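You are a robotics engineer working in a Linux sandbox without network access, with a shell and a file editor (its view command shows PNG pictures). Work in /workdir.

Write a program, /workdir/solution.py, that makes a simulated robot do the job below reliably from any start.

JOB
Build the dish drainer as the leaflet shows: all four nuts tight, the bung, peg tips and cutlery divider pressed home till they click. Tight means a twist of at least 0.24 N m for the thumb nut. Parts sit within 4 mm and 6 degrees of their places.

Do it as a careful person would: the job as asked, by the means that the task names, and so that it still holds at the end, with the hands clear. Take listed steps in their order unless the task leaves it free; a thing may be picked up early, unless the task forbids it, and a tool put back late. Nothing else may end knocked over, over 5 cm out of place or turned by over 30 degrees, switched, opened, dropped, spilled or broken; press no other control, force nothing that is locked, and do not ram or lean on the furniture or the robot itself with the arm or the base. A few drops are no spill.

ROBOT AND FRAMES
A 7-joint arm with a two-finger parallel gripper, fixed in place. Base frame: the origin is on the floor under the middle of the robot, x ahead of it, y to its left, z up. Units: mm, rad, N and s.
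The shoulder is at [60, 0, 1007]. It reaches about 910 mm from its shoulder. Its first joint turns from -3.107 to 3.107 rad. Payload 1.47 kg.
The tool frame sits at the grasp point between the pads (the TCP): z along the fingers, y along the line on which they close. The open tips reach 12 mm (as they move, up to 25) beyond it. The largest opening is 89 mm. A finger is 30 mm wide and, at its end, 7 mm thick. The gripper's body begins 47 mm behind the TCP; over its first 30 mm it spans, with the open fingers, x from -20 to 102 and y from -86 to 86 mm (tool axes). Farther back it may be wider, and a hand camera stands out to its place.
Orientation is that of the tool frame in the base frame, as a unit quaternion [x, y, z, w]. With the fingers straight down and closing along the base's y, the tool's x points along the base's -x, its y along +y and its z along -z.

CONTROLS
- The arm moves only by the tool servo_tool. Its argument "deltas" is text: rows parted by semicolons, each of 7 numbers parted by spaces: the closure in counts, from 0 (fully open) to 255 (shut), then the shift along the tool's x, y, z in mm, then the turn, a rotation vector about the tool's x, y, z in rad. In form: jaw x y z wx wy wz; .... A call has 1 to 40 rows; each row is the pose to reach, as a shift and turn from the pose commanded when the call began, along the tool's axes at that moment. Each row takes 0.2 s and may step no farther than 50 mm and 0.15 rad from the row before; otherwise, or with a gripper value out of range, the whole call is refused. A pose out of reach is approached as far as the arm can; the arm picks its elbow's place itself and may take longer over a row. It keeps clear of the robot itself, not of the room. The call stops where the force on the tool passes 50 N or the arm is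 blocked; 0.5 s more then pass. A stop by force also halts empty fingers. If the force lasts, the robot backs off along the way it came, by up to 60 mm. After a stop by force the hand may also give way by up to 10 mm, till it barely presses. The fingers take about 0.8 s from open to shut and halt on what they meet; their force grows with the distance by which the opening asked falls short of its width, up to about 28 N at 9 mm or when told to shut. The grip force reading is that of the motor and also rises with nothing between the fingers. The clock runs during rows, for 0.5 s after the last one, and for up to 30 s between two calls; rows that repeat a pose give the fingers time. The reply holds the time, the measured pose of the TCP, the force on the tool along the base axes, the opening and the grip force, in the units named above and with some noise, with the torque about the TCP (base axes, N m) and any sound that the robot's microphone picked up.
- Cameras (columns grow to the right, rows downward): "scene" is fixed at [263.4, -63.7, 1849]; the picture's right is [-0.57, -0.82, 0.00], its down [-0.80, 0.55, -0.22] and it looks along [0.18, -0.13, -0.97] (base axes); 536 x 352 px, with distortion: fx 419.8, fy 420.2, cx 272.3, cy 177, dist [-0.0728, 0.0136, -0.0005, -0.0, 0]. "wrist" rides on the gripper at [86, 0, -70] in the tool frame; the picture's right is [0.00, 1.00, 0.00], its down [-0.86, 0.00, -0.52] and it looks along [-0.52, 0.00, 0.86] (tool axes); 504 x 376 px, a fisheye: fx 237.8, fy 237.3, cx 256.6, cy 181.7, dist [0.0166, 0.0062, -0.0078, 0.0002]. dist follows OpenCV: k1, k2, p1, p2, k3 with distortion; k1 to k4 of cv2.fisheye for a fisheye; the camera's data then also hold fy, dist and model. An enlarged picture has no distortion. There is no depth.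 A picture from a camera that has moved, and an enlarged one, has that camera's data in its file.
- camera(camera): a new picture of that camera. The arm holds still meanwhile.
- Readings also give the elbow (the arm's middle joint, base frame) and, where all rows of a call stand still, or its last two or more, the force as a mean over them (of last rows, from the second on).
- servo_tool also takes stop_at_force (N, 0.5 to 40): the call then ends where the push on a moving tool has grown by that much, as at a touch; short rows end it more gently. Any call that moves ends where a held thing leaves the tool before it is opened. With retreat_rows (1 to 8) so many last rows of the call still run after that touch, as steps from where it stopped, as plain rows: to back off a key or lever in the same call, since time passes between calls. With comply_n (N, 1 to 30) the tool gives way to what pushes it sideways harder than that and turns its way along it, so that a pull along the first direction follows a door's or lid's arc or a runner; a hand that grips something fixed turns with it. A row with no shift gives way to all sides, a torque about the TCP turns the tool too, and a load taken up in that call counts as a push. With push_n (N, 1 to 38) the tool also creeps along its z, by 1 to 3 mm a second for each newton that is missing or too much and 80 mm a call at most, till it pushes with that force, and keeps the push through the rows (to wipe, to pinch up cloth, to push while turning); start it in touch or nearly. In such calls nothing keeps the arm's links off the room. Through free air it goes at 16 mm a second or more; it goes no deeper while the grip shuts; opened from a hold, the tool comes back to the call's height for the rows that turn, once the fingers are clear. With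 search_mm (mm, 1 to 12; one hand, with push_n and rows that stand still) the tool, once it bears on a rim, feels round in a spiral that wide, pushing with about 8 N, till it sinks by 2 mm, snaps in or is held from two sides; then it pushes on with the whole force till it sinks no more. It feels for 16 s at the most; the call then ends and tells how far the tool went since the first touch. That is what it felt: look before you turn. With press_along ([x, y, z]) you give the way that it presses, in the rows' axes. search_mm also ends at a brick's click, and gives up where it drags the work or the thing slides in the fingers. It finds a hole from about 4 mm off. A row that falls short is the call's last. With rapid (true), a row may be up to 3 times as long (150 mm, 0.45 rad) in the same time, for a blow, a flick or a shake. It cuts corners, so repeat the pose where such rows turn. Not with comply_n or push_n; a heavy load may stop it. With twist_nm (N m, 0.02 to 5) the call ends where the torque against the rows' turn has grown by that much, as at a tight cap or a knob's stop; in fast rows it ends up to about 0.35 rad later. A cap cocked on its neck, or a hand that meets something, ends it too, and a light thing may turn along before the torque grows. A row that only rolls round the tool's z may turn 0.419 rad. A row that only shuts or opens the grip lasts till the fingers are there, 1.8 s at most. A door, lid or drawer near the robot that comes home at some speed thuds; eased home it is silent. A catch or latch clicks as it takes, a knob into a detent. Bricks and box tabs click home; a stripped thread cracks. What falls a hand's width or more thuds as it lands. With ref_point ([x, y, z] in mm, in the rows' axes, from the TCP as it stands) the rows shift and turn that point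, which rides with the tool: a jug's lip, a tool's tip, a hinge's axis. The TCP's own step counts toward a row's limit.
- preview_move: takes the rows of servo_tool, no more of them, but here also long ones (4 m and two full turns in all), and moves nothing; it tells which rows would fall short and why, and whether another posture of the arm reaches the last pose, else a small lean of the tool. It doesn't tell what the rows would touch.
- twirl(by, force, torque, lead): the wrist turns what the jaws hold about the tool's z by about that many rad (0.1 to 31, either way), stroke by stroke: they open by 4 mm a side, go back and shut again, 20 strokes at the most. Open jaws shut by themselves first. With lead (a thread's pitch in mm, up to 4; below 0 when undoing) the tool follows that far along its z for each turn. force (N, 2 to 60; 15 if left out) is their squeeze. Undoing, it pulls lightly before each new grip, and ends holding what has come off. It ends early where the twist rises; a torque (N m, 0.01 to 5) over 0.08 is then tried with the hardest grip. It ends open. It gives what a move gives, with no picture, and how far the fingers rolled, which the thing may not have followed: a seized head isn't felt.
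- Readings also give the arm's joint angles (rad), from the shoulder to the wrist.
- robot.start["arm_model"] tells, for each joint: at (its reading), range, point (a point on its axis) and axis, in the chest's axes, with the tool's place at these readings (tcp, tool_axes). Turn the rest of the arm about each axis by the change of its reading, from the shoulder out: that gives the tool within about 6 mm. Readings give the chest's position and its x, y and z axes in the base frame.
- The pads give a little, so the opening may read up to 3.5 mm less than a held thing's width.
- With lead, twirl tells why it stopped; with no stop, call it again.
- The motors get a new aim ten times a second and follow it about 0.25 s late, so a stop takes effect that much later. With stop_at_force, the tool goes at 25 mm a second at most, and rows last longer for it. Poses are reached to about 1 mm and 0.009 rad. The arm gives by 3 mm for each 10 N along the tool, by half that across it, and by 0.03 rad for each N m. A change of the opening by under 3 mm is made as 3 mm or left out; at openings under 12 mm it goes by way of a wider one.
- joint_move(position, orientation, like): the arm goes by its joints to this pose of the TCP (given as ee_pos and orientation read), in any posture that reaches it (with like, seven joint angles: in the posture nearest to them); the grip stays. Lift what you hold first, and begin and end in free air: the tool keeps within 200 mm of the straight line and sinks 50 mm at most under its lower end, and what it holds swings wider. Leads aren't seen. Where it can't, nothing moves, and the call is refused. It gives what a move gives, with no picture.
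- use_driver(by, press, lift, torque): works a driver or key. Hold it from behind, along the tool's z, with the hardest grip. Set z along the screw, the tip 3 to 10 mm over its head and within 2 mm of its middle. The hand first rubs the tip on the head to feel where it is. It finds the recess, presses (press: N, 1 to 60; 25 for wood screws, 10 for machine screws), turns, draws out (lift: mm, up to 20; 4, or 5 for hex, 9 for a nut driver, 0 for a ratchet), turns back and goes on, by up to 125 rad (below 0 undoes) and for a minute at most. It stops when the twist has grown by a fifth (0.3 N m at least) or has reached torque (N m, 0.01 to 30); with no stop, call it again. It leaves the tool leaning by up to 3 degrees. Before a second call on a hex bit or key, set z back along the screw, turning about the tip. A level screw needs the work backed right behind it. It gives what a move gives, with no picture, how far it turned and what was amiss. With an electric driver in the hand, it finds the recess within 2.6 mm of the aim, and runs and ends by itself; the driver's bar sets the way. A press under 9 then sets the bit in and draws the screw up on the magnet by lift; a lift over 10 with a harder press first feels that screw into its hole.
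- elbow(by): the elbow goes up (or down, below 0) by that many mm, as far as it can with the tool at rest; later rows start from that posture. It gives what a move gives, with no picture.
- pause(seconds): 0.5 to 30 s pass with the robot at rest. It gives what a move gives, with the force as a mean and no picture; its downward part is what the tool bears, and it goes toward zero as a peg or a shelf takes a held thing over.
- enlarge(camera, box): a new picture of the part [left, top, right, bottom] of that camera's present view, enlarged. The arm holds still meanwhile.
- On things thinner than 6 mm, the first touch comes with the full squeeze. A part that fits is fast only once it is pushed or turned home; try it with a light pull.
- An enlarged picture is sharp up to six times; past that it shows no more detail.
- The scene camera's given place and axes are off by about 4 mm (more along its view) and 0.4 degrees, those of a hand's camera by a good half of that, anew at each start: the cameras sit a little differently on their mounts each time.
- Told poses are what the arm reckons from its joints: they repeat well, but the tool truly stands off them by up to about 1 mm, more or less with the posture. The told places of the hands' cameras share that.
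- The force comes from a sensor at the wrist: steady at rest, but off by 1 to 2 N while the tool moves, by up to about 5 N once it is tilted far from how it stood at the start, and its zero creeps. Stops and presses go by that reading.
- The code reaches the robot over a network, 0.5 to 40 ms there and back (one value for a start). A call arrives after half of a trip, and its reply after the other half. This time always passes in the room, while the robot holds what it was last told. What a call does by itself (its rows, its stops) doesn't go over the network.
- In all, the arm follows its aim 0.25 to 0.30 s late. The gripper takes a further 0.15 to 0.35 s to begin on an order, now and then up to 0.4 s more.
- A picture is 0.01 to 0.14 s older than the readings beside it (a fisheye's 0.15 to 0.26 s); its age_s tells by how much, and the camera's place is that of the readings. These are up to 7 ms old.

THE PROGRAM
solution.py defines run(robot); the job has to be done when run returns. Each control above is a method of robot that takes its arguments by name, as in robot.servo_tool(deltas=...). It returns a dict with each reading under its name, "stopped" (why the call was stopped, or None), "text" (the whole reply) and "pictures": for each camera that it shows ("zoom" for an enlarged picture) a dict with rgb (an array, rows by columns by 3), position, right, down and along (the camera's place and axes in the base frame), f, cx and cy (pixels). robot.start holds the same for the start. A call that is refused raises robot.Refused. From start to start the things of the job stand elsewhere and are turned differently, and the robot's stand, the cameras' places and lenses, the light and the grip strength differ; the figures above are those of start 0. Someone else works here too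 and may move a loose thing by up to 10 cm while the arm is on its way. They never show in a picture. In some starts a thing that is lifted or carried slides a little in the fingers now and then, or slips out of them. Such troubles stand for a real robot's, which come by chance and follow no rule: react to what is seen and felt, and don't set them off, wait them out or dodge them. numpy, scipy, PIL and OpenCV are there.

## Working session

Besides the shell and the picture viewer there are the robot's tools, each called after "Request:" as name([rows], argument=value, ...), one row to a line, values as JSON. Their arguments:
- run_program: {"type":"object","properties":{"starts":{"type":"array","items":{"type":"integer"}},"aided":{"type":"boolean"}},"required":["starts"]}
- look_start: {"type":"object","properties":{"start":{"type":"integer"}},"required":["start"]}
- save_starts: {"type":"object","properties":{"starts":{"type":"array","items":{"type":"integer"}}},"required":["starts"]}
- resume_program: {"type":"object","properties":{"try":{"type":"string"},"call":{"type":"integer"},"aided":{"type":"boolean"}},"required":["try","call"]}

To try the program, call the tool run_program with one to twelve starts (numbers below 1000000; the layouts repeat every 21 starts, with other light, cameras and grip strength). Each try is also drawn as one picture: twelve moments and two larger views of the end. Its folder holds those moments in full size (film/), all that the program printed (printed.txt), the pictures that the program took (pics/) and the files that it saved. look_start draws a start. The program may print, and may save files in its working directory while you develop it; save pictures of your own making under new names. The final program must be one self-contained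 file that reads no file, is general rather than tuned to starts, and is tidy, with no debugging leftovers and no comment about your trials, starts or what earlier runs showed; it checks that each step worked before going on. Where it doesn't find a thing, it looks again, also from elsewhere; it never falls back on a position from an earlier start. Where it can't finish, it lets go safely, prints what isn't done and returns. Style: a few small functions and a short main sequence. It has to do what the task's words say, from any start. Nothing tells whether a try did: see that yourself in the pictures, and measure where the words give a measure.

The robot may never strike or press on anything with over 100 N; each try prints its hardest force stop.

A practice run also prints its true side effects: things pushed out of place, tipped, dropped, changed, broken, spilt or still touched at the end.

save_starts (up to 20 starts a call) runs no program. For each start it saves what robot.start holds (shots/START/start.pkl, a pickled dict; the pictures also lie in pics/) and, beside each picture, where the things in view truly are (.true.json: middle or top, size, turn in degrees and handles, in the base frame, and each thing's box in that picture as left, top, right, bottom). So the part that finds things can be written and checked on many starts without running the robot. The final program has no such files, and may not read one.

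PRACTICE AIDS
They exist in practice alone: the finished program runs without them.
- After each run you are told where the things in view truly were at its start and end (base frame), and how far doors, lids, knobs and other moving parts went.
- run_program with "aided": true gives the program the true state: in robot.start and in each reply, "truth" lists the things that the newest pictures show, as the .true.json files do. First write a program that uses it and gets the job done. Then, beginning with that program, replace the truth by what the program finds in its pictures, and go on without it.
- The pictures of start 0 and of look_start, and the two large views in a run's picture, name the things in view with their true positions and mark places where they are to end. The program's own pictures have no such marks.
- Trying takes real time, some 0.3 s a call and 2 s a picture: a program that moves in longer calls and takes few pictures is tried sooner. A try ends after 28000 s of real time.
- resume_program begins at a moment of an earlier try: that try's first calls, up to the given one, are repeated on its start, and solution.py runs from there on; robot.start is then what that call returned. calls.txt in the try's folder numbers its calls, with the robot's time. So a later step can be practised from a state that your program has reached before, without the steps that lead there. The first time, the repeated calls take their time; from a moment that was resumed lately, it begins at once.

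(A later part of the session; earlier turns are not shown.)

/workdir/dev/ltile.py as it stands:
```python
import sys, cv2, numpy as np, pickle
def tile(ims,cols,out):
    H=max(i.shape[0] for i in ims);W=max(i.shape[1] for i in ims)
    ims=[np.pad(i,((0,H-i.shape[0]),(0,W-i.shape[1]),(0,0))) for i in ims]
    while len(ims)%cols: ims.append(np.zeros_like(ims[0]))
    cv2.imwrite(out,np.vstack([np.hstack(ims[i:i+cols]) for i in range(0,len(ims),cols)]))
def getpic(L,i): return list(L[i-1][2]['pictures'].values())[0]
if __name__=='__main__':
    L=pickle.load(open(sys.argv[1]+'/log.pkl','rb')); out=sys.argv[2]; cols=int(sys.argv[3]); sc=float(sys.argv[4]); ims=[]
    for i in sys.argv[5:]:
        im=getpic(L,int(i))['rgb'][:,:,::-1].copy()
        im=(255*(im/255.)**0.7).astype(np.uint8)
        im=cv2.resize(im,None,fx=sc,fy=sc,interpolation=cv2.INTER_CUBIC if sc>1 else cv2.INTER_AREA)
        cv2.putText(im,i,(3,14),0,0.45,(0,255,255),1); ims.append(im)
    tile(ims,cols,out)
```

```bash
cd /workdir; cat src/g*.py
```

```text
# ---------------------------------------------------------------- picking

PITCHES = (0, 0.15, 0.3, 0.45, 0.6, 0.75, 0.9, 1.05, -0.15, -0.3, -0.45, -0.55)
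YAWS = np.arange(24) * np.pi / 12


def opening(kind):
    return min(kind.width + {HOOP: 7, RAIL: 8, BUNG: 22}.get(kind, 16), WIDEST)


def pinch(kind, yaw, pitch, roll=0.0):
    """The tool's pose for a grip over the origin, with the lowest corner of the fingers at its height."""
    aside = 0 if kind.long else np.clip(25 * pitch, -8, 8)
    height = (15 - abs(aside)) * abs(np.sin(pitch)) + 7 * np.cos(pitch) + kind.width / 2 * abs(roll)
    return shift(z=height) @ downward(yaw, pitch, roll) @ shift(aside, 0, 7 - tips_beyond(kind.width))


def grasps(part):
    """The tool poses, in the frame of a part's stance, at which it can be gripped, each with its drawback."""
    kind = part.kind
    if not part.fallen:
        spots = {RAIL: [(0, 0, 0), (-40, 0, 3), (40, 0, 3)], HOOP: [(0, 0, 0), (0, 12, 2)]}.get(kind, [(0, 0, 0)])
        rolls = (0, -0.12, 0.12, -0.24, 0.24) if kind is HOOP else (0,)
        return [(drawback, shift(x, 0, kind.tips + z) @ pinch(kind, yaw, pitch, roll)) for x, z, drawback in spots
                for yaw in YAWS[::12 if kind.long else 1] for pitch in PITCHES for roll in rolls]
    axis, heights = part.pose[:3, 0 if kind.long else 2], part.cloud[:, 2]
    x, y, z = apply(part.pose, (0, 0, kind.grip))
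    spot = inv(part.pose) @ shift(x, y, max(heights.min() + 1.5, z - 9, heights.max() - 45))
    yaws = np.arctan2(axis[1], axis[0]) + YAWS[::1 if abs(axis[2]) > 0.97 else 12]
    return [(0, spot @ pinch(kind, yaw, pitch)) for yaw in yaws for pitch in PITCHES]


def stance(part):
    """The pose that a part takes between the fingers; in the holder it may lean a little."""
    return part.pose if part.fallen else upright(part.pose, part.kind.tips + 20)


def best_seat(kind, seat, grasp, room, period):
    """The least effort with which a part can be set in a seat, and the seat turned to suit."""
    seats = [frame(turn(z=yaw)[:3, :3] @ seat[:3, :3], seat[:3, 3]) for yaw in YAWS[::int(period / 0.26) or 1]]
    return min(((room.effort(seat @ grasp, kind.width + 7), seat) for seat in seats), key=first)


def best_rest(bench, kind, grasp, room):
    """The least effort with which a part can be put down where one has stood, and its pose there. If the hand
    cannot lean far enough, a squat part is left to settle, and one that is upside down is laid on its side."""
    across = turn(z=np.pi / 2 - np.arctan2(grasp[1, 1], grasp[0, 1]))
    tilts = [(10, 0.3)] * int(kind.top < 30) + [(40, np.pi / 2)] * int(grasp[2, 2] > 0.3)
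    lies = [(drawback, turn(y=way * tilt) @ across) for drawback, tilt in tilts for way in (1, -1) if not kind.long]
    lies += [(0, SAME), (80, frame((downward(0) @ inv(grasp))[:3, :3], 0))]
    options = [(np.inf, None)]
    for place, (drawback, lie) in itertools.product(bench.places, lies):
        if place.kind is kind or place.kind is RAIL:
            rest = kind.resting(upright(place.pose, 0) @ lie, place.pose[2, 3])
            cost, rest = best_seat(kind, rest, grasp, room, np.pi * kind.long)
            points = apply(rest, kind.shape.cloud)
            if room.tree.query(points[points[:, 2] > points[:, 2].mean()])[0].min() > 6:
                options.append((cost + drawback + 80 * (kind is HOOP and place.kind is RAIL), rest))
    return min(options, key=first)


def best_grasp(bench, part, seat):
    """The effort and the grasp that suit both a part's place and its seat; a fallen part is stood up first."""
    kind, room = part.kind, bench.room(part)
    options = sorted(((drawback + room.effort(stance(part) @ grasp, opening(kind)), grasp)
                      for drawback, grasp in grasps(part)), key=first)
    best, onward = (np.inf, None), {}
    for cost, grasp in options:
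        if cost < best[0]:
            key = tuple((grasp[2, :3] if part.fallen or not kind.period else grasp.ravel()).round(1))
            if key not in onward:
                onward[key] = (best_rest(bench, kind, grasp, room) if part.fallen and kind is not HOOP
                               else best_seat(kind, seat, grasp, room, kind.period))[0]
            best = min(best, (cost + onward[key], grasp), key=first)
    return best[0] + part.doubt - 200 * part.fallen, best[1]


def forget(bench, part):
    bench.loose.remove(part)
    bench.lost = part.pose


def choose(bench, step):
    """The part that is to be taken for a step, and its grasp."""
    seat = bench.base.pose @ step.seat
    options = [best_grasp(bench, part, seat) + (part,) for part in bench.loose if part.kind is step.kind]
    if not options:
        raise Trouble(f"no {step.kind.name} is to be seen")
    cost, grasp, part = min(options, key=first)
    part.doubt += 0.5
    if cost == np.inf or part.doubt > 4:
        forget(bench, part)
        raise Trouble(f"the {step.kind.name} is out of reach or hemmed in")
    return part, grasp


def review(bench, part):
    """Looks down on a part and its surroundings, and finds again what has been moved."""
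    view = bench.arm.look()
    if part.kind not in LOOSE and not part.fallen and bench.holder.overlies(part.pose):
        if not sight_fixture(bench, bench.holder, view):
            refind(bench, bench.holder)
    for gone in take_stock(bench, [view], part.pose[:3, 3], 240):
        if bench.lacking(gone.kind):
            bench.lost = gone.pose
            search(bench, gone.kind)


def sight(bench, part):
    """Looks closely at a loose part and corrects its pose; False if it is not there."""
    kind, arm = part.kind, bench.arm
    view = arm.look() if kind is RAIL else arm.zoom(part.cloud[part.cloud[:, 2] > part.cloud[:, 2].max() - 45], 16)
    spread = {HOOP: (1.5, 1.5, 0, 0.1, 0.005, 0.02), PEG: (1.5, 1.5, 0, 0.02, 0.02, 0)}.get(
        kind, (10, 10, 0, 0, 0, 0.05 * bool(kind.period)))
    about = part.pose
    if part.fallen:
        spread, about = (5, 5, 0.5, 0.03, 0.03, 0.1), shift(*part.cloud.mean(0))
    guesses = [part.pose @ turn(x=angle) for angle in (np.arange(-3, 4) * 0.05 if kind is HOOP else (0,))]
    score, pose = fit([view.behind(bench.covers(part))], kind.shape, part.pose, spread, 8, about, guesses)
    there = score > (0.45 if part.fallen else 0.55)
    if there:
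        part.pose = pose
    return there


def clearing(part):
    """How far the fingers must rise from their grip to be clear of a part."""
    return np.ptp(part.cloud[:, 2]).clip(max=45) + 10 if part.fallen else part.kind.top - part.kind.tips + 10


def approach(bench, step):
    """Brings the open hand round a part for a step, in a grasp that also suits its seat."""
    kind, arm = step.kind, bench.arm
    part, grasp = choose(bench, step)
    height = max(SAFE - kind.tips * (not part.fallen), clearing(part) + 25)
    bench.travel(within_reach(shift(z=height) @ part.pose @ grasp, 635), opening(kind))
    review(bench, part)
    part, grasp = choose(bench, step)
    over = clearing(part)
    bench.travel(shift(z=over) @ stance(part) @ grasp, opening(kind))
    if not sight(bench, part):
        forget(bench, part)
        bench.loose += filter(None, [examine(bench, kind, part.pose @ shift(z=kind.grip))])
        raise Trouble(f"the {kind.name} is not as it was")
    arm.settle(shift(z=over - 5) @ stance(part) @ grasp)
    if arm.halted or not arm.lift(5 - over, 5, stop_at_force=8):
        bench.bumps.append(apply(arm.fingertips, np.outer((1, -1), (0, arm.width / 2 + 6, 0))))
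        raise Trouble(f"the fingers met something on their way to the {kind.name}")
    return part


def centred(kind, pose):
    """The pose, in the tool's frame, into which the shutting fingers push a part."""
    axis, point = pose[:3, 0 if kind.long else 2], apply(pose, (0, 0, kind.grip))
    return shift(point[0], 0, point[2]) @ turn(*np.cross(axis, unit(axis * (1, 0, 1)))) @ shift(*-point) @ pose


def fetch(bench, step):
    """Takes a part for a step and lifts it clear."""
    kind, arm = step.kind, bench.arm
    if bench.lacking(kind):
        search(bench, kind)
    part = approach(bench, step)
    arm.grip(0)
    if not kind.width - 5 < arm.width < opening(kind) - 4:
        arm.grip(opening(kind))
        raise Trouble(f"the fingers missed the {kind.name}")
    bench.loose.remove(part)
    bench.places += [part] * (not part.fallen)
    bench.held = Thing(kind, centred(kind, inv(arm.tool) @ part.pose), part.fallen and kind is not HOOP)
    arm.lift(24, 8)
    bench.check_hold()


def squeezed(held, width):
    """The shape of a soft part in the fingers."""
    across = held.pose[1, :3]
    pressed = frame(np.eye(3) - max(1 - (width + 0.3) / held.kind.width, 0) * np.outer(across, across), 0)
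    return Shape(held.kind.shape.placed(pressed), held.kind.shape.step)


def sight_held(bench):
    """Looks at the part in the fingers and corrects its pose, also after it has slid or swung."""
    held, arm = bench.held, bench.arm
    arm.rest()
    bench.check_hold()
    kind, expected = held.kind, arm.tool @ held.pose
    shape = squeezed(held, arm.width) if kind is TIP else kind.shape
    views = [arm.look() if kind is RAIL else arm.zoom(apply(expected, kind.shape.cloud), 12)]
    about = shift(*apply(expected, (0, 0, kind.grip))) @ downward(heading(arm.tool))
    plane, roll = about[:3, [0, 2]].T, 0.1 if kind is HOOP else 0.008
    swings = itertools.product(np.arange(-5, 6) * 0.06 if kind is HOOP else (0,), np.arange(-4, 5) * 0.06)
    guesses = [about @ turn(*swing) @ inv(about) @ expected for swing in swings]
    fits = [fit(views, shape, expected, (0.7, 0.2, 0.3, roll, 0.015, 0.01), 1.5, about, plane=plane),
            fit(views, shape, expected, (0, 0.2, 6, roll, 0.015, 0.01), 14, about, plane=plane * [[0], [1]]),
            fit(views, shape, expected, (1.5, 0.2, 6, roll, 0.15, 0.01), 14, about, guesses, plane)]
    score, pose = max(((score - 0.04 * freedom, pose) for freedom, (score, pose) in enumerate(fits)), key=first)
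    if score > 0.3:
        held.pose = inv(arm.tool) @ pose
```

```bash
cd /workdir; cat src/h*.py; cat dev/hooks.py dev/mk.sh dev/x2.py dev/x3.py
```

```text
# ---------------------------------------------------------------- placing

LEAD, FREE_RUN = 1.25, 18.2  # the nuts' pitch (mm), and how far they spin before they near the rail (rad)
TIGHT, TIGHT_ENOUGH = 0.33, 0.28  # N m


class Missed(Trouble):
    """The held part did not find its way in."""


def bring(bench, step):
    """Carries the held part over its place on the base; gives its seat, turned to suit the hand."""
    held, base = bench.held, bench.base
    for _ in range(3):
        cost, seat = best_seat(step.kind, base.pose @ step.seat, inv(held.pose), bench.room(), step.kind.period)
        if cost == np.inf:
            set_down(bench)
            raise Trouble(f"the {step.kind.name} does not go in as it is held")
        local = inv(base.pose) @ seat
        height = max([step.entry + 22] + [part.cloud[:, 2].max() - local[2, 3] + 22 for part in bench.built])
        bench.travel(within_reach(shift(z=height) @ seat @ inv(held.pose), 635))
        if sight_fixture(bench, base, bench.arm.look()):
            return base.pose @ local
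        refind(bench, base)
    raise Trouble("the base does not show clearly")


def sight_seat(bench, step, seat):
    """The pose of a seat, from a close look at what the part goes onto."""
    if step.host is None:
        return seat
    rim = step.host.cloud[step.host.cloud[:, 2] > step.entry - 6]
    view = bench.arm.zoom(apply(seat, rim[np.abs(rim[:, :2]).max(1) < 60]), 8).behind(bench.carried()[0].solids)
    sway = 0.02 * (step.kind is TIP)
    score, pose = fit([view], step.host, seat, (3, 3, 0, sway, sway, 0.01 * (step.kind is HOOP)), 5 if sway else 3)
    if score < 0.3:
        raise Trouble(f"the seat of the {step.kind.name} does not show clearly")
    return upright(pose, step.entry)


def line_up(bench, step, seat):
    """Looks at the held part and at its seat from just above it; gives the seat as seen."""
    held, arm = bench.held, bench.arm
    hover = shift(z=step.entry + 20) @ seat @ inv(held.pose)
    back = -24 * to_polar(hover)[5] * unit(hover[:3, 0] * (1, 1, 0))
    arm.follow(descent(arm.aim[2, 3], shift(*back) @ hover))
    before = held.pose
    sight_held(bench)
    if differ(before, held.pose, 5, 0.05):
        raise Trouble(f"the {step.kind.name} has moved in the fingers")
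    return sight_seat(bench, step, seat)


def on_both_studs(arm):
    """Lowers a rail over the ends of its studs; False if one of them bears it up."""
    before = np.array(arm.now["torque"])
    return arm.lift(-8, 2, stop_at_force=6) and abs((arm.now["torque"] - before) @ arm.tool[:3, 1]) < 0.13


def insert(bench, step, seat, misses):
    """Lowers the held part into its host; after misses it turns a long part a little and feels round with others."""
    kind, arm = step.kind, bench.arm
    goal = seat @ turn(z=0.009 * kind.long * (0, 0, 1, -1)[misses % 4]) @ inv(bench.held.pose)
    caught = step.entry - {RAIL: 5, HOOP: 2 if misses else 5}.get(kind, 1.2)  # below this the chamfers lead it

    def height():
        return arm.tool[2, 3] - goal[2, 3]

    arm.settle(shift(z=step.entry + 4) @ goal)
    if kind is not RAIL or on_both_studs(arm):
        arm.lift(-height() - 8, 2, stop_at_force=6)
        if step.entered < height() < caught:
            arm.lift(-height() - 8, 2, stop_at_force=14)
        elif height() > step.entered and misses and not kind.long:
            arm.rows([np.zeros(6)] * 3, push_n=10, search_mm=4, press_along=list(-arm.tool[2, :3]))
    bench.check_hold()
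    if not -6 < height() < step.entered:
        drawn_out = arm.lift(step.entry + 10 - height(), 3, stop_at_force=12 if height() > step.entry - 5 else 7)
        bench.check_hold()
        if drawn_out or height() > step.entry - 5:
            raise Missed(f"the {kind.name} did not go in")


def press(arm, force, depth):
    """Pushes straight down until there is a click, the force is reached or the hand has sunk this deep."""
    start, zero = arm.tool[:3, 3], np.array(arm.now["force"])
    heard, push = len(arm.sounds), np.zeros(3)
    while len(arm.sounds) == heard and push[2] < force and arm.tool[2, 3] > start[2] - depth:
        across = 0.7 * (start - arm.tool[:3, 3] + 0.25 * push)[:2]
        if not arm.move(shift(*across, -np.clip(0.5 * (force + 3 - push[2]), 2, 7)) @ arm.aim, 3):
            break
        push = arm.now["force"] - zero
    arm.move(frame(arm.aim[:3, :3], np.r_[start[:2], arm.tool[2, 3]]), 10)


def release(bench):
    kind, bench.held = bench.held.kind, None
    bench.arm.grip(min(bench.arm.width + 11.5, opening(kind)))


def step_back(arm, kind):
    arm.lift(kind.top - kind.tips + 18, 15)


def press_from_above(bench, part, pose, force):
    """Presses a part that stands at a pose in its seat with the shut fingertips."""
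    arm, room = bench.arm, bench.room(part)
    head = shift(*apply(pose, (0, 0, part.kind.top)))
    tools = [head @ downward(yaw, pitch) @ shift(z=-tips_beyond(0))
             for yaw in heading(pose) + np.arange(12) * np.pi / 6 for pitch in (0, 0.15, 0.3)]
    tool = min(tools, key=lambda pose: room.effort(pose, 0))
    bench.travel(shift(z=45) @ tool, 0)
    arm.settle(shift(z=12) @ tool)
    arm.lift(-20, 2, stop_at_force=4)
    press(arm, force, 8 if part.kind in CLICKING else 30)
    arm.lift(30, 15)


def free_sweep(bench, part, tool):
    """The range of the wrist's turn, about its present one, in which the hand clears everything."""
    polar, room = to_polar(tool), bench.room(part)
    blocks = [block for block in hand_blocks(part.kind.width + 11) + [CAMERA] if block.high[2] < 0]
    ends = []
    for way in (-0.1, 0.1):
        end = polar[3]
        while abs(end + way) < 2.5 or way * end < 0:
            if room.gaps(from_polar(np.r_[polar[:3], end + way, 0, 0, 0]), blocks).min() < 6:
                break
            end += way
        ends.append(end)
    return ends


def final_twist(arm, zero):
    """Turns the gripped nut in small steps; gives the greatest twist that it took."""
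    most = 0.0
    for k in range(24):
        arm.roll(0.036)
        most = max(most, arm.now["torque"][2] - zero)
        if most > TIGHT or (k > 7 and most < 0.1):
            break
    return most


def tighten(bench, part, seat):
    """Spins a nut down its stud, stroke by stroke, and turns it until the twist shows it tight; False if not."""
    arm, spun, snug, twist = bench.arm, 0.0, False, 0.0
    arm.move(shift(*seat[:3, 3]) @ shift(z=NUT.tips + 4 + tips_beyond(NUT.width)) @ downward(heading(arm.aim)))
    low, high = free_sweep(bench, part, arm.aim)
    for _ in range(30):
        back = low - to_polar(arm.aim)[3]
        arm.roll(max(back, -1.0) if snug else back)
        if snug:
            arm.rest()
        zero, before = arm.now["torque"][2], to_polar(arm.aim)[3]
        arm.grip(0)
        gripped = arm.width > NUT.width - 5
        if gripped and snug:
            twist = final_twist(arm, zero)
            snug = twist > 0.1
        elif gripped and spun < FREE_RUN - 0.05:
            snug = not arm.roll(min(high - low, FREE_RUN - spun), lead=LEAD, twist_nm=0.2)
        elif gripped:
            snug = not arm.roll(min(high - low, 2.0), 0.05, LEAD * (spun < 22), twist_nm=0.13)
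        spun += to_polar(arm.tool)[3] - before
        arm.grip(NUT.width + 11)
        if twist > TIGHT_ENOUGH or not gripped:
            break
    return twist > TIGHT_ENOUGH


def inspect(bench, part):
    """The pose of a part in its seat, as seen from here or else from higher up; None if it is not there."""
    kind, arm, seat = part.kind, bench.arm, bench.base.pose @ part.pose
    sway = 0.04 if kind in (HOOP, PEG) else 0.015
    spread = (0.4, 0.4, 6, sway, sway, 0.02 * bool(kind.period))
    guesses = [seat @ turn(x=angle) for angle in ((-0.05, 0, 0.05) if kind is HOOP else (0,))]
    for reach in (8, 30):
        view = arm.look() if kind is RAIL else arm.zoom(apply(seat, kind.shape.cloud), 2 + reach)
        score, pose = fit([view.behind(bench.covers(part))], kind.shape, seat, spread, reach, guesses=guesses,
                          plane=np.array([UP, arm.tool[:3, 1]]))
        if score > 0.5:
            return pose
        bench.travel(within_reach(shift(z=50) @ arm.aim, 635))
        if not sight_fixture(bench, bench.base, arm.look()):
            refind(bench, bench.base)
        seat = bench.base.pose @ part.pose
    return None


def secure(bench, part, heard):
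    """Sees to it that a part which has been let go in its seat is down, and tight or clicked where it must be."""
    kind, arm, seat = part.kind, bench.arm, bench.base.pose @ part.pose
    tight = kind is not NUT or tighten(bench, part, seat)
    step_back(arm, kind)
    for attempt in range(4):
        pose = inspect(bench, part)
        if pose is None:
            bench.built.remove(part)
            bench.lost = seat
            raise Trouble(f"the {kind.name} is not in its place")
        down = pose[2, 3] - seat[2, 3] < 3
        if down and tight and (kind not in CLICKING or "snap" in arm.sounds[heard:]):
            return
        if kind is NUT:
            tight = tighten(bench, part, seat)
            step_back(arm, kind)
        elif attempt < 3:
            press_from_above(bench, part, pose, 44 if kind in CLICKING else 20)
    raise Trouble(f"the {kind.name} does not go home")


def place(bench, step, misses):
    """Sets the held part in its seat and lets it go."""
    arm, heard = bench.arm, len(bench.arm.sounds)
    seat = line_up(bench, step, bring(bench, step))
    insert(bench, step, seat, misses)
    if step.kind in CLICKING and "snap" not in arm.sounds[heard:]:
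        press(arm, 40, step.entered + 3)
    bench.built.append(Thing(step.kind, inv(bench.base.pose) @ seat))
    release(bench)


def set_down(bench):
    """Puts the held part down in a free place."""
    held, arm = bench.held, bench.arm
    sight_held(bench)
    cost, rest = best_rest(bench, held.kind, inv(held.pose), bench.room())
    if cost == np.inf:
        raise Trouble(f"there is no place for the {held.kind.name} as it is held")
    bench.travel(shift(z=30) @ rest @ inv(held.pose))
    sight_held(bench)
    arm.settle(shift(z=22) @ rest @ inv(held.pose))
    arm.lift(-32, 2, stop_at_force=4)
    release(bench)
    part = Thing(held.kind, rest, fallen=lean(rest) > 0.35)
    if not part.fallen and part.kind in LOOSE:
        part.pose = part.kind.resting(upright(rest, 0), bench.level)
    bench.loose.append(part)
    arm.lift(clearing(part) + 8, 15)


# ---------------------------------------------------------------- the job

def prepare(bench):
    for _ in range(3):
        try:
            survey(bench)
            return calibrate(bench)
        except Trouble as trouble:
            print("looking again:", trouble)
    raise Trouble("the table could not be surveyed")


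def build(bench, step):
    """Does one step of the leaflet, trying again after a mishap."""
    count, misses, bench.bumps = len(bench.built), 0, []
    for _ in range(20):
        try:
            if len(bench.built) == count:
                bench.unwind()
                if not bench.held:
                    fetch(bench, step)
                if bench.held.fallen or (misses == 4 and step.kind in LOOSE):
                    misses = 0
                    set_down(bench)
                    continue
                heard = len(bench.arm.sounds)
                place(bench, step, misses)
            return secure(bench, bench.built[-1], heard)
        except Trouble as trouble:
            print("trying again:", trouble)
            misses += isinstance(trouble, Missed)
    raise Trouble(f"the {step.kind.name} could not be fitted")


def withdraw(bench):
    """Puts down whatever is held and takes the hand clear."""
    try:
        if bench.held:
            set_down(bench)
        bench.travel(from_polar([bearing(bench.arm.aim[:3, 3]), 400, bench.level + 320, 0, 0, 0, 0]))
    except Trouble as trouble:
        print("the hand is not clear:", trouble)


def run(robot):
    bench, done = Bench(robot), 0
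    try:
        prepare(bench)
        for step in PLAN:
            build(bench, step)
            done += 1
    except Trouble as trouble:
        print(f"stopped: {trouble}; not done:", ", ".join(step.kind.name for step in PLAN[done:]))
    withdraw(bench)

# ======== dev hooks
import pickle, time, os, sys, traceback
np.set_printoptions(precision=2,suppress=True,linewidth=170)
_out=open('out.txt','w'); _n=[0]; _log=[]; _t=[0.]; _calls=[0]
os.makedirs('fits',exist_ok=True)
def P(*x): print('[%d %.0f]'%(_calls[0],_t[0]),*x,file=_out,flush=True)
def _overlay(view,items,text=''):
    im=(255*(view.rgb[:,:,::-1]/255.)**0.7).astype(np.uint8).copy()
    for k,(sh,po) in enumerate(items):
        p,w,_=seen_outline(view,sh,po)
        for u in view.project(apply(po,p)):
            cv2.circle(im,(int(u[0]*16),int(u[1]*16)),8,[(0,0,255),(0,255,255),(255,0,255),(0,255,0)][k%4],-1,cv2.LINE_AA,4)
    cv2.putText(im,text,(3,14),0,0.45,(0,255,255),1)
    return im
def SNAP(view,items=(),text=''):
    _n[0]+=1; cv2.imwrite('fits/%03d.jpg'%_n[0],_overlay(view,items,'%d %s'%(_n[0],text))); return _n[0]
def _name(shape): return next((k for k,v in globals().items() if isinstance(v,Kind) and v.shape is shape),'TIP' if sys._getframe(2).f_code.co_name=='sight_held' else '?')
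_fit=fit
def fit(views,shape,expected,spread,reach,*a,**k):
    t=time.process_time(); score,pose=_fit(views,shape,expected,spread,reach,*a,**k); t=time.process_time()-t
    who=sys._getframe(1).f_code.co_name
    if who not in('<genexpr>','find','<listcomp>'):
        ids=[SNAP(v,[(shape,pose)],'%s %s %.2f'%(who,_name(shape),score)) for v in views]
        P('   fit',who,_name(shape),ids,'%.2f'%score,'at',pose[:3,3],'d',pose[:3,3]-expected[:3,3],np.degrees(to_twist(inv(expected)@pose)[3:]),'%.1fs'%t)
        if DUMP: pickle.dump(([(dict(rgb=v.rgb,focal=v.focal,centre=v.centre,lens=v.lens,pose=v.pose)) for v in views],_name(shape),expected,pose,_last[0]),open('fits/%03d.pkl'%ids[0],'wb'))
    return score,pose
DUMP=True; _last=[None]
class Rec:
    def __init__(s,r): s._r=r; s.start=r.start; s.Refused=r.Refused
    def __getattr__(s,name):
        def f(**k):
            _calls[0]+=1; r=getattr(s._r,name)(**k)
            if 'ee_pos' in r:
                _t[0]=r['t']; _last[0]={a:r[a] for a in('ee_pos','orientation','grip_width')}
                o={a:b for a,b in k.items() if a!='deltas'}
                extra=[l for l in r['text'].split('\n') if l.split(':')[0] not in('t','ee_pos','orientation','force','torque','grip_width','grasp_force','joint angles','elbow','chest position','chest axes',"joints allow a turn about the tool's z of",'mean force','')]
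                d=k.get('deltas','').split(';')
                P('  ',name[:5],*([len(d),' '.join('%.3g'%float(v) for v in d[-1].split())] if d[0] else []),o or '','>',*r['ee_pos'],'F',*r['force'],'T',r['torque'][2],'w',r['grip_width'],'J'+','.join('%.1f'%a for a in r['joint angles']),*extra)
            return r
        return f
def SCENE(robot,point,w=60,text=''):
    p=robot.start['pictures']['scene']; v=View(dict(p,model=None),told_pose(p)); u=v.project(np.array(point,float)); h=w*2/3
    u=np.clip(u,(w/2,h/2),v.size-(w/2,h/2)); z=robot.enlarge(camera='scene',box=[int(a) for a in(u[0]-w/2,u[1]-h/2,u[0]+w/2,u[1]+h/2)])['pictures']['zoom']
    return SNAP(View(z,told_pose(z)),[],text)
_run=run
def run(robot):
    try: _run(Rec(robot))
    except BaseException:
        P(traceback.format_exc()); raise
    finally: P('end')
_KINDS={v.name:v for v in list(globals().values()) if isinstance(v,Kind)}
def SAVE(b,tag):
    T=lambda t:t and (t.kind.name,t.pose)
    pickle.dump(dict(mount=b.arm.mount,told=b.arm.told_mount,lens=b.arm.lens,jaw=b.arm.jaw,aim=b.arm.aim,level=b.level,base=T(b.base),holder=T(b.holder),leaflet=T(b.leaflet),held=T(b.held),
        loose=[T(t) for t in b.loose],built=[T(t) for t in b.built],places=[T(t) for t in b.places],call=_calls[0],scene=_scene[0]),open('state_%d.pkl'%_calls[0],'wb')); P('STATE',tag)
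_scene=[None]
def LOAD(robot,path):
    d=pickle.load(open(path,'rb')); robot.start=dict(robot.start,pictures=dict(wrist=d['lens'],scene=d['scene'])); b=Bench(robot); a=b.arm; _scene[0]=d['scene']
    T=lambda t:t and Thing(_KINDS[t[0]],t[1])
    a.mount,a.told_mount,a.jaw,a.aim,a.still=d['mount'],d['told'],d['jaw'],d['aim'],False; b.level=d['level']; b.places=[T(t) for t in d.get('places',[])]; _calls[0]=d['call']
    b.base,b.holder,b.leaflet,b.held=T(d['base']),T(d['holder']),T(d['leaflet']),T(d['held']); b.loose=[T(t) for t in d['loose']]; b.built=[T(t) for t in d['built']]
    return b
_run2=run
def run(robot):
    _scene[0]=robot.start.get('pictures',{}).get('scene'); _run2(robot)

def print(*x,**k):
    if k: __builtins__['print'](*x,**k) if isinstance(__builtins__,dict) else __builtins__.print(*x,**k)
    else: P('PRINT',*x); sys.stdout.write(' '.join(map(str,x))+'\n')
_B=[None]
def _wrap(name,after=None):
    f=globals()[name]
    def g(*a,**k):
        t=time.process_time()
        if name=='build': SAVE(a[0],'step %d %s'%(PLAN.index(a[1]),a[1].kind.name))
        r=f(*a,**k)
        if after: after(r,time.process_time()-t,*a)
        return r
    globals()[name]=g
def _stock(r,t,b,views,*a):
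    P('   stock gone',[(g.kind.name,g.pose[:2,3].round().tolist()) for g in r],'lack',[k.name for k in LOOSE if b.lacking(k)],[SNAP(v,[(p.kind.shape,p.pose) for p in b.things() if p.kind in LOOSE or p.kind in(LEAFLET,HOLDER)],'stock') for v in views],'%.1fs'%t)
def _insert(r,t,b,step,seat,*a):
    e=to_twist(inv(seat)@b.arm.tool@b.held.pose); P('   inserted',step.kind.name,e[:3],np.degrees(e[3:]))
_wrap('build'); _wrap('take_stock',_stock); _wrap('insert',_insert)
_wrap('choose',lambda r,t,*a:P('   chose',r[0].kind.name,r[0].pose[:3,3].round(),'polar',to_polar(r[0].pose@r[1])[[1,3,4,5]],'at',r[1][:3,3].round(),'%.1fs'%t))
_wrap('examine',lambda r,t,b,k,spot:P('   EXAMINE',k.name,spot[:2,3].round(),r and (r.pose[:3,3].round(1),'lean %.0f'%np.degrees(lean(r.pose)),r.fallen),'%.1fs'%t,_exam[0]))
_exam=[None]; _match=match
def match(views,shape,pose):
    s=_match(views,shape,pose); f=sys._getframe(1)
    if f.f_code.co_name=='examine' and len(f.f_locals['found'])==23:
        sc,po=max(f.f_locals['found']+[(s,pose)],key=first); _exam[0]=('%.2f'%sc,[SNAP(v,[(shape,po)],'examine %.2f'%sc) for v in views])
        pickle.dump(([dict(rgb=v.rgb,focal=v.focal,centre=v.centre,lens=v.lens,pose=v.pose) for v in views],f.f_locals['kind'].name.upper(),f.f_locals['spot'],po,_last[0]),open('fits/%03d.pkl'%_exam[0][1][0],'wb'))
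    return s
_wrap('best_rest',lambda r,t,*a:sys._getframe(2).f_code.co_name=='set_down' and P('   REST %.1f'%r[0],r[1][:3,3].round(),'lean %.0f'%np.degrees(lean(r[1])),'polar',to_polar(r[1]@a[2])[[1,3,4,5]]))
_wrap('final_twist',lambda r,t,*a:P('   TWIST %.2f'%r))
_wrap('calibrate',lambda r,t,b:P('   CAL level %.1f'%b.level,to_twist(inv(b.arm.told_mount)@b.arm.mount)*[1,1,1,57,57,57],'leaflet',b.leaflet and b.leaflet.pose[:2,3]))
#!/bin/bash
# usage: mk.sh [experiment file]  (dev build with hooks)
cd /workdir; cat src/*.py $1 dev/hooks.py > solution.py; python3 -m py_compile solution.py && rm -rf __pycache__

# ---- experiment: drop each part once on its way
import zlib
_bring0=bring; _dropped=set(); _rng=[None]
DROP=lambda i,step: step.kind in (BUNG,NUT,TIP,CUP,DIVIDER,PEG)
def bring(bench,step):
    i=PLAN.index(step)
    if i not in _dropped and DROP(i,step):
        _dropped.add(i); arm=bench.arm; r=_rng[0]
        seat=best_seat(step.kind,bench.base.pose@step.seat,inv(bench.held.pose),bench.room(),step.kind.period)[1]
        goal=within_reach(shift(z=150)@seat@inv(bench.held.pose),635); f=r.uniform(-0.5,0.8); h=SAFE+20
        if f<0: arm.lift(r.uniform(20,h-24))
        else:
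            arm.lift(h-24); poses=arc(arm.aim,frame(goal[:3,:3],np.r_[goal[:2,3],arm.aim[2,3]]),wrist=arm.joints[6]); arm.follow(poses[:1+int(f*len(poses))])
        P('DROP',step.kind.name,(arm.tool@bench.held.pose)[:3,3].round())
        arm.aim_jaw(arm.width+3); arm.rows([np.r_[r.uniform(-8,8,2),0,0,0,0]*k for k in (1,2,3)]); arm.grip(0); bench.check_hold()
    return _bring0(bench,step)
_secure0=secure
def secure(bench,part,heard):
    if part.kind is NUT:
        part.pose=shift(z=6)@part.pose; return step_back(bench.arm,NUT)
    return _secure0(bench,part,heard)
def run(robot):
    bench=Bench(robot); _rng[0]=np.random.default_rng(zlib.crc32(robot.start['pictures']['wrist']['rgb'].tobytes()))
    prepare(bench)
    for step in PLAN:
        if step.kind in (HOOP,RAIL): continue
        try: build(bench,step); P('PRINT done',step.kind.name)
        except Trouble as t:
            P('PRINT FAILED',step.kind.name,t)
            if bench.held: bench.held=None; bench.arm.grip(60)
            bench.built.append(Thing(step.kind,step.seat))

def run(robot):
    b=LOAD(robot,'/workdir/runs/022_start20/state_311.pkl')
    d=pickle.load(open('/workdir/runs/022_start20/state_29.pkl','rb'))
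    b.places=[Thing(_KINDS[n],p) for n,p in d['loose'] if n=='rail' or n=='nut' and p[1,3]>-100]
    build(b,PLAN[6])
```

```bash
cd /workdir; cat dev/base.py dev/st.py dev/tile.py; ls runs/023_start20/fits | head -40; python3 dev/tile.py /tmp/t.png 4 1 runs/023_start20/fits/003.jpg runs/023_start20/fits/004.jpg runs/023_start20/fits/013.jpg runs/023_start20/fits/014.jpg; grep -E 'PRINT|TWIST|CAL|EXAMINE|REST|end$' runs/023_start20/out.txt | head -30
```

```text
import pickle,sys,glob,json,time
for _f in sorted(glob.glob('/workdir/src/*.py')): exec(compile(open(_f).read(),_f,'exec'))
sys.path.insert(0,'/workdir/dev')
from ltile import tile,getpic
np.set_printoptions(precision=2,suppress=True,linewidth=170)
def overlay(view,items,sc=1,gam=0.7,text=''):
    im=(255*(view.rgb[:,:,::-1]/255.)**gam).astype(np.uint8)
    im=cv2.resize(im,None,fx=sc,fy=sc,interpolation=cv2.INTER_CUBIC)
    for k,(sh,po) in enumerate(items):
        p,w,_=seen_outline(view,sh,po)
        for u in (view.project(apply(po,p))+.5)*sc-.5:
            cv2.circle(im,(int(u[0]*16),int(u[1]*16)),8,[(0,0,255),(0,255,255),(255,0,255),(0,255,0)][k%4],-1,cv2.LINE_AA,4)
    cv2.putText(im,text,(3,14),0,0.45,(0,255,255),1)
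    return im
def loadfit(path,dc=0):
    vs,name,expected,pose,last=pickle.load(open(path,'rb')); tool=frame(Rotation.from_quat(last['orientation']).as_matrix(),last['ee_pos']); out=[]
    for d in vs:
        v=View(dict(rgb=d['rgb'],f=1,cx=0,cy=0),d['pose'],[(b,tool) for b in hand_blocks(last['grip_width'])]); v.focal,v.centre,v.lens=d['focal'],d['centre']+(dc if d['lens'] is not None else 0),d['lens']; out.append(v)
    return out,globals().get(name),expected,pose,tool
def residuals(v,shape,pose,span=3):
    o=[]
    for k,so in enumerate(shape.solids):
        sub=Shape([so],shape.step); p,w,_=seen_outline(v.behind(shape.placed(pose)),sub,pose)
        if len(p)<10: continue
        q=refine([v.behind(shape.placed(pose))],sub,pose,pose,np.array([3,3,0,0,0,0]),pose) ; o.append((k,len(p),(inv(pose)@q)[:2,3].round(1).tolist()))
    return o
from base import *
class FakeArm: pass
def load_state(path):
    d=pickle.load(open(path,'rb')); K={v.name:v for v in list(globals().values()) if isinstance(v,Kind)}
    T=lambda t:t and Thing(K[t[0]],t[1])
    b=Bench.__new__(Bench); b.level=d['level']; b.base,b.holder,b.leaflet,b.held=T(d['base']),T(d['holder']),T(d['leaflet']),None
    b.loose=[T(t) for t in d['loose']]; b.built=[T(t) for t in d['built']]; b.bumps=[]; b.origin=None; b.d=d
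    return b
def states(run): return sorted(glob.glob('/workdir/runs/%s/state_*.pkl'%run),key=lambda f:int(f.split('_')[-1][:-4]))
import sys, cv2, numpy as np
out=sys.argv[1]; cols=int(sys.argv[2]); sc=float(sys.argv[3])
ims=[]
for f in sys.argv[4:]:
    im=cv2.imread(f)
    im=cv2.resize(im,None,fx=sc,fy=sc,interpolation=cv2.INTER_CUBIC if sc>1 else cv2.INTER_AREA)
    cv2.putText(im,f.split('/')[-1][:-4],(3,14),0,0.45,(0,255,255),1)
    ims.append(im)
H=max(i.shape[0] for i in ims);W=max(i.shape[1] for i in ims)
ims=[np.pad(i,((0,H-i.shape[0]),(0,W-i.shape[1]),(0,0))) for i in ims]
while len(ims)%cols: ims.append(np.zeros_like(ims[0]))
cv2.imwrite(out,np.vstack([np.hstack(ims[i:i+cols]) for i in range(0,len(ims),cols)]))
001.jpg
002.jpg
002.pkl
003.jpg
003.pkl
004.jpg
005.jpg
006.jpg
006.pkl
007.jpg
008.jpg
009.jpg
010.jpg
011.jpg
012.jpg
012.pkl
013.jpg
013.pkl
014.jpg
015.jpg
016.jpg
016.pkl
017.jpg
017.pkl
018.jpg
019.jpg
020.jpg
020.pkl
021.jpg
021.pkl
022.jpg
023.jpg
024.jpg
024.pkl
025.jpg
025.pkl
026.jpg
027.jpg
028.jpg
028.pkl
[327 480]    EXAMINE nut [ 290. -229.] (array([ 289.5, -227. ,  739.9]), 'lean 0', False) 10.7s ('0.79', [3, 4])
[327 480] PRINT trying again: the nut is not as it was
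[340 506] PRINT trying again: the arm did not get to its goal
[342 508] PRINT trying again: the arm did not get to its goal
[370 546]    EXAMINE nut [ 291. -229.] (array([ 289.4, -227. ,  739.9]), 'lean 0', False) 9.7s ('0.80', [13, 14])
[370 546] PRINT trying again: the nut is not as it was
[385 571]    EXAMINE nut [ 289. -229.] (array([ 289.1, -226.9,  739.9]), 'lean 0', False) 10.2s ('0.80', [17, 18])
[385 571] PRINT trying again: the nut is not as it was
[400 595]    EXAMINE nut [ 290. -229.] (array([ 289.6, -226.8,  739.9]), 'lean 0', False) 9.9s ('0.79', [21, 22])
[400 595] PRINT trying again: the nut is not as it was
[415 620]    EXAMINE nut [ 290. -229.] (array([ 289.8, -227.3,  739.9]), 'lean 0', False) 11.5s ('0.79', [25, 26])
[415 620] PRINT trying again: the nut is not as it was
[430 645]    EXAMINE nut [ 290. -229.] (array([ 289.5, -226.5,  739.9]), 'lean 0', False) 10.5s ('0.80', [29, 30])
[430 645] PRINT trying again: the nut is not as it was
[445 670]    EXAMINE nut [ 290. -229.] (array([ 288.7, -227. ,  739.9]), 'lean 0', False) 11.2s ('0.81', [33, 34])
[445 670] PRINT trying again: the nut is not as it was
[460 696]    EXAMINE nut [ 290. -229.] (array([ 289.3, -226.7,  739.9]), 'lean 0', False) 10.6s ('0.80', [37, 38])
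[460 696] PRINT trying again: the nut is not as it was
[475 720]    EXAMINE nut [ 290. -229.] (array([ 289.7, -226.6,  739.9]), 'lean 0', False) 10.8s ('0.79', [41, 42])
[475 720] PRINT trying again: the nut is not as it was
[490 746]    EXAMINE nut [ 289. -229.] (array([ 289.2, -226.9,  739.9]), 'lean 0', False) 10.7s ('0.80', [45, 46])
[490 746] PRINT trying again: the nut is not as it was
[505 771]    EXAMINE nut [ 290. -229.] (array([ 289.1, -226.8,  739.9]), 'lean 0', False) 10.6s ('0.80', [49, 50])
[505 771] PRINT trying again: the nut is not as it was
[520 796]    EXAMINE nut [ 290. -230.] (array([ 289.1, -227. ,  739.9]), 'lean 0', False) 10.4s ('0.80', [53, 54])
[520 796] PRINT trying again: the nut is not as it was
[535 821]    EXAMINE nut [ 290. -229.] (array([ 289.2, -226.8,  739.9]), 'lean 0', False) 10.1s ('0.80', [57, 58])
[535 821] PRINT trying again: the nut is not as it was
[550 846]    EXAMINE nut [ 290. -229.] (array([ 289.2, -226.9,  739.9]), 'lean 0', False) 11.2s ('0.80', [61, 62])
[550 846] PRINT trying again: the nut is not as it was
```

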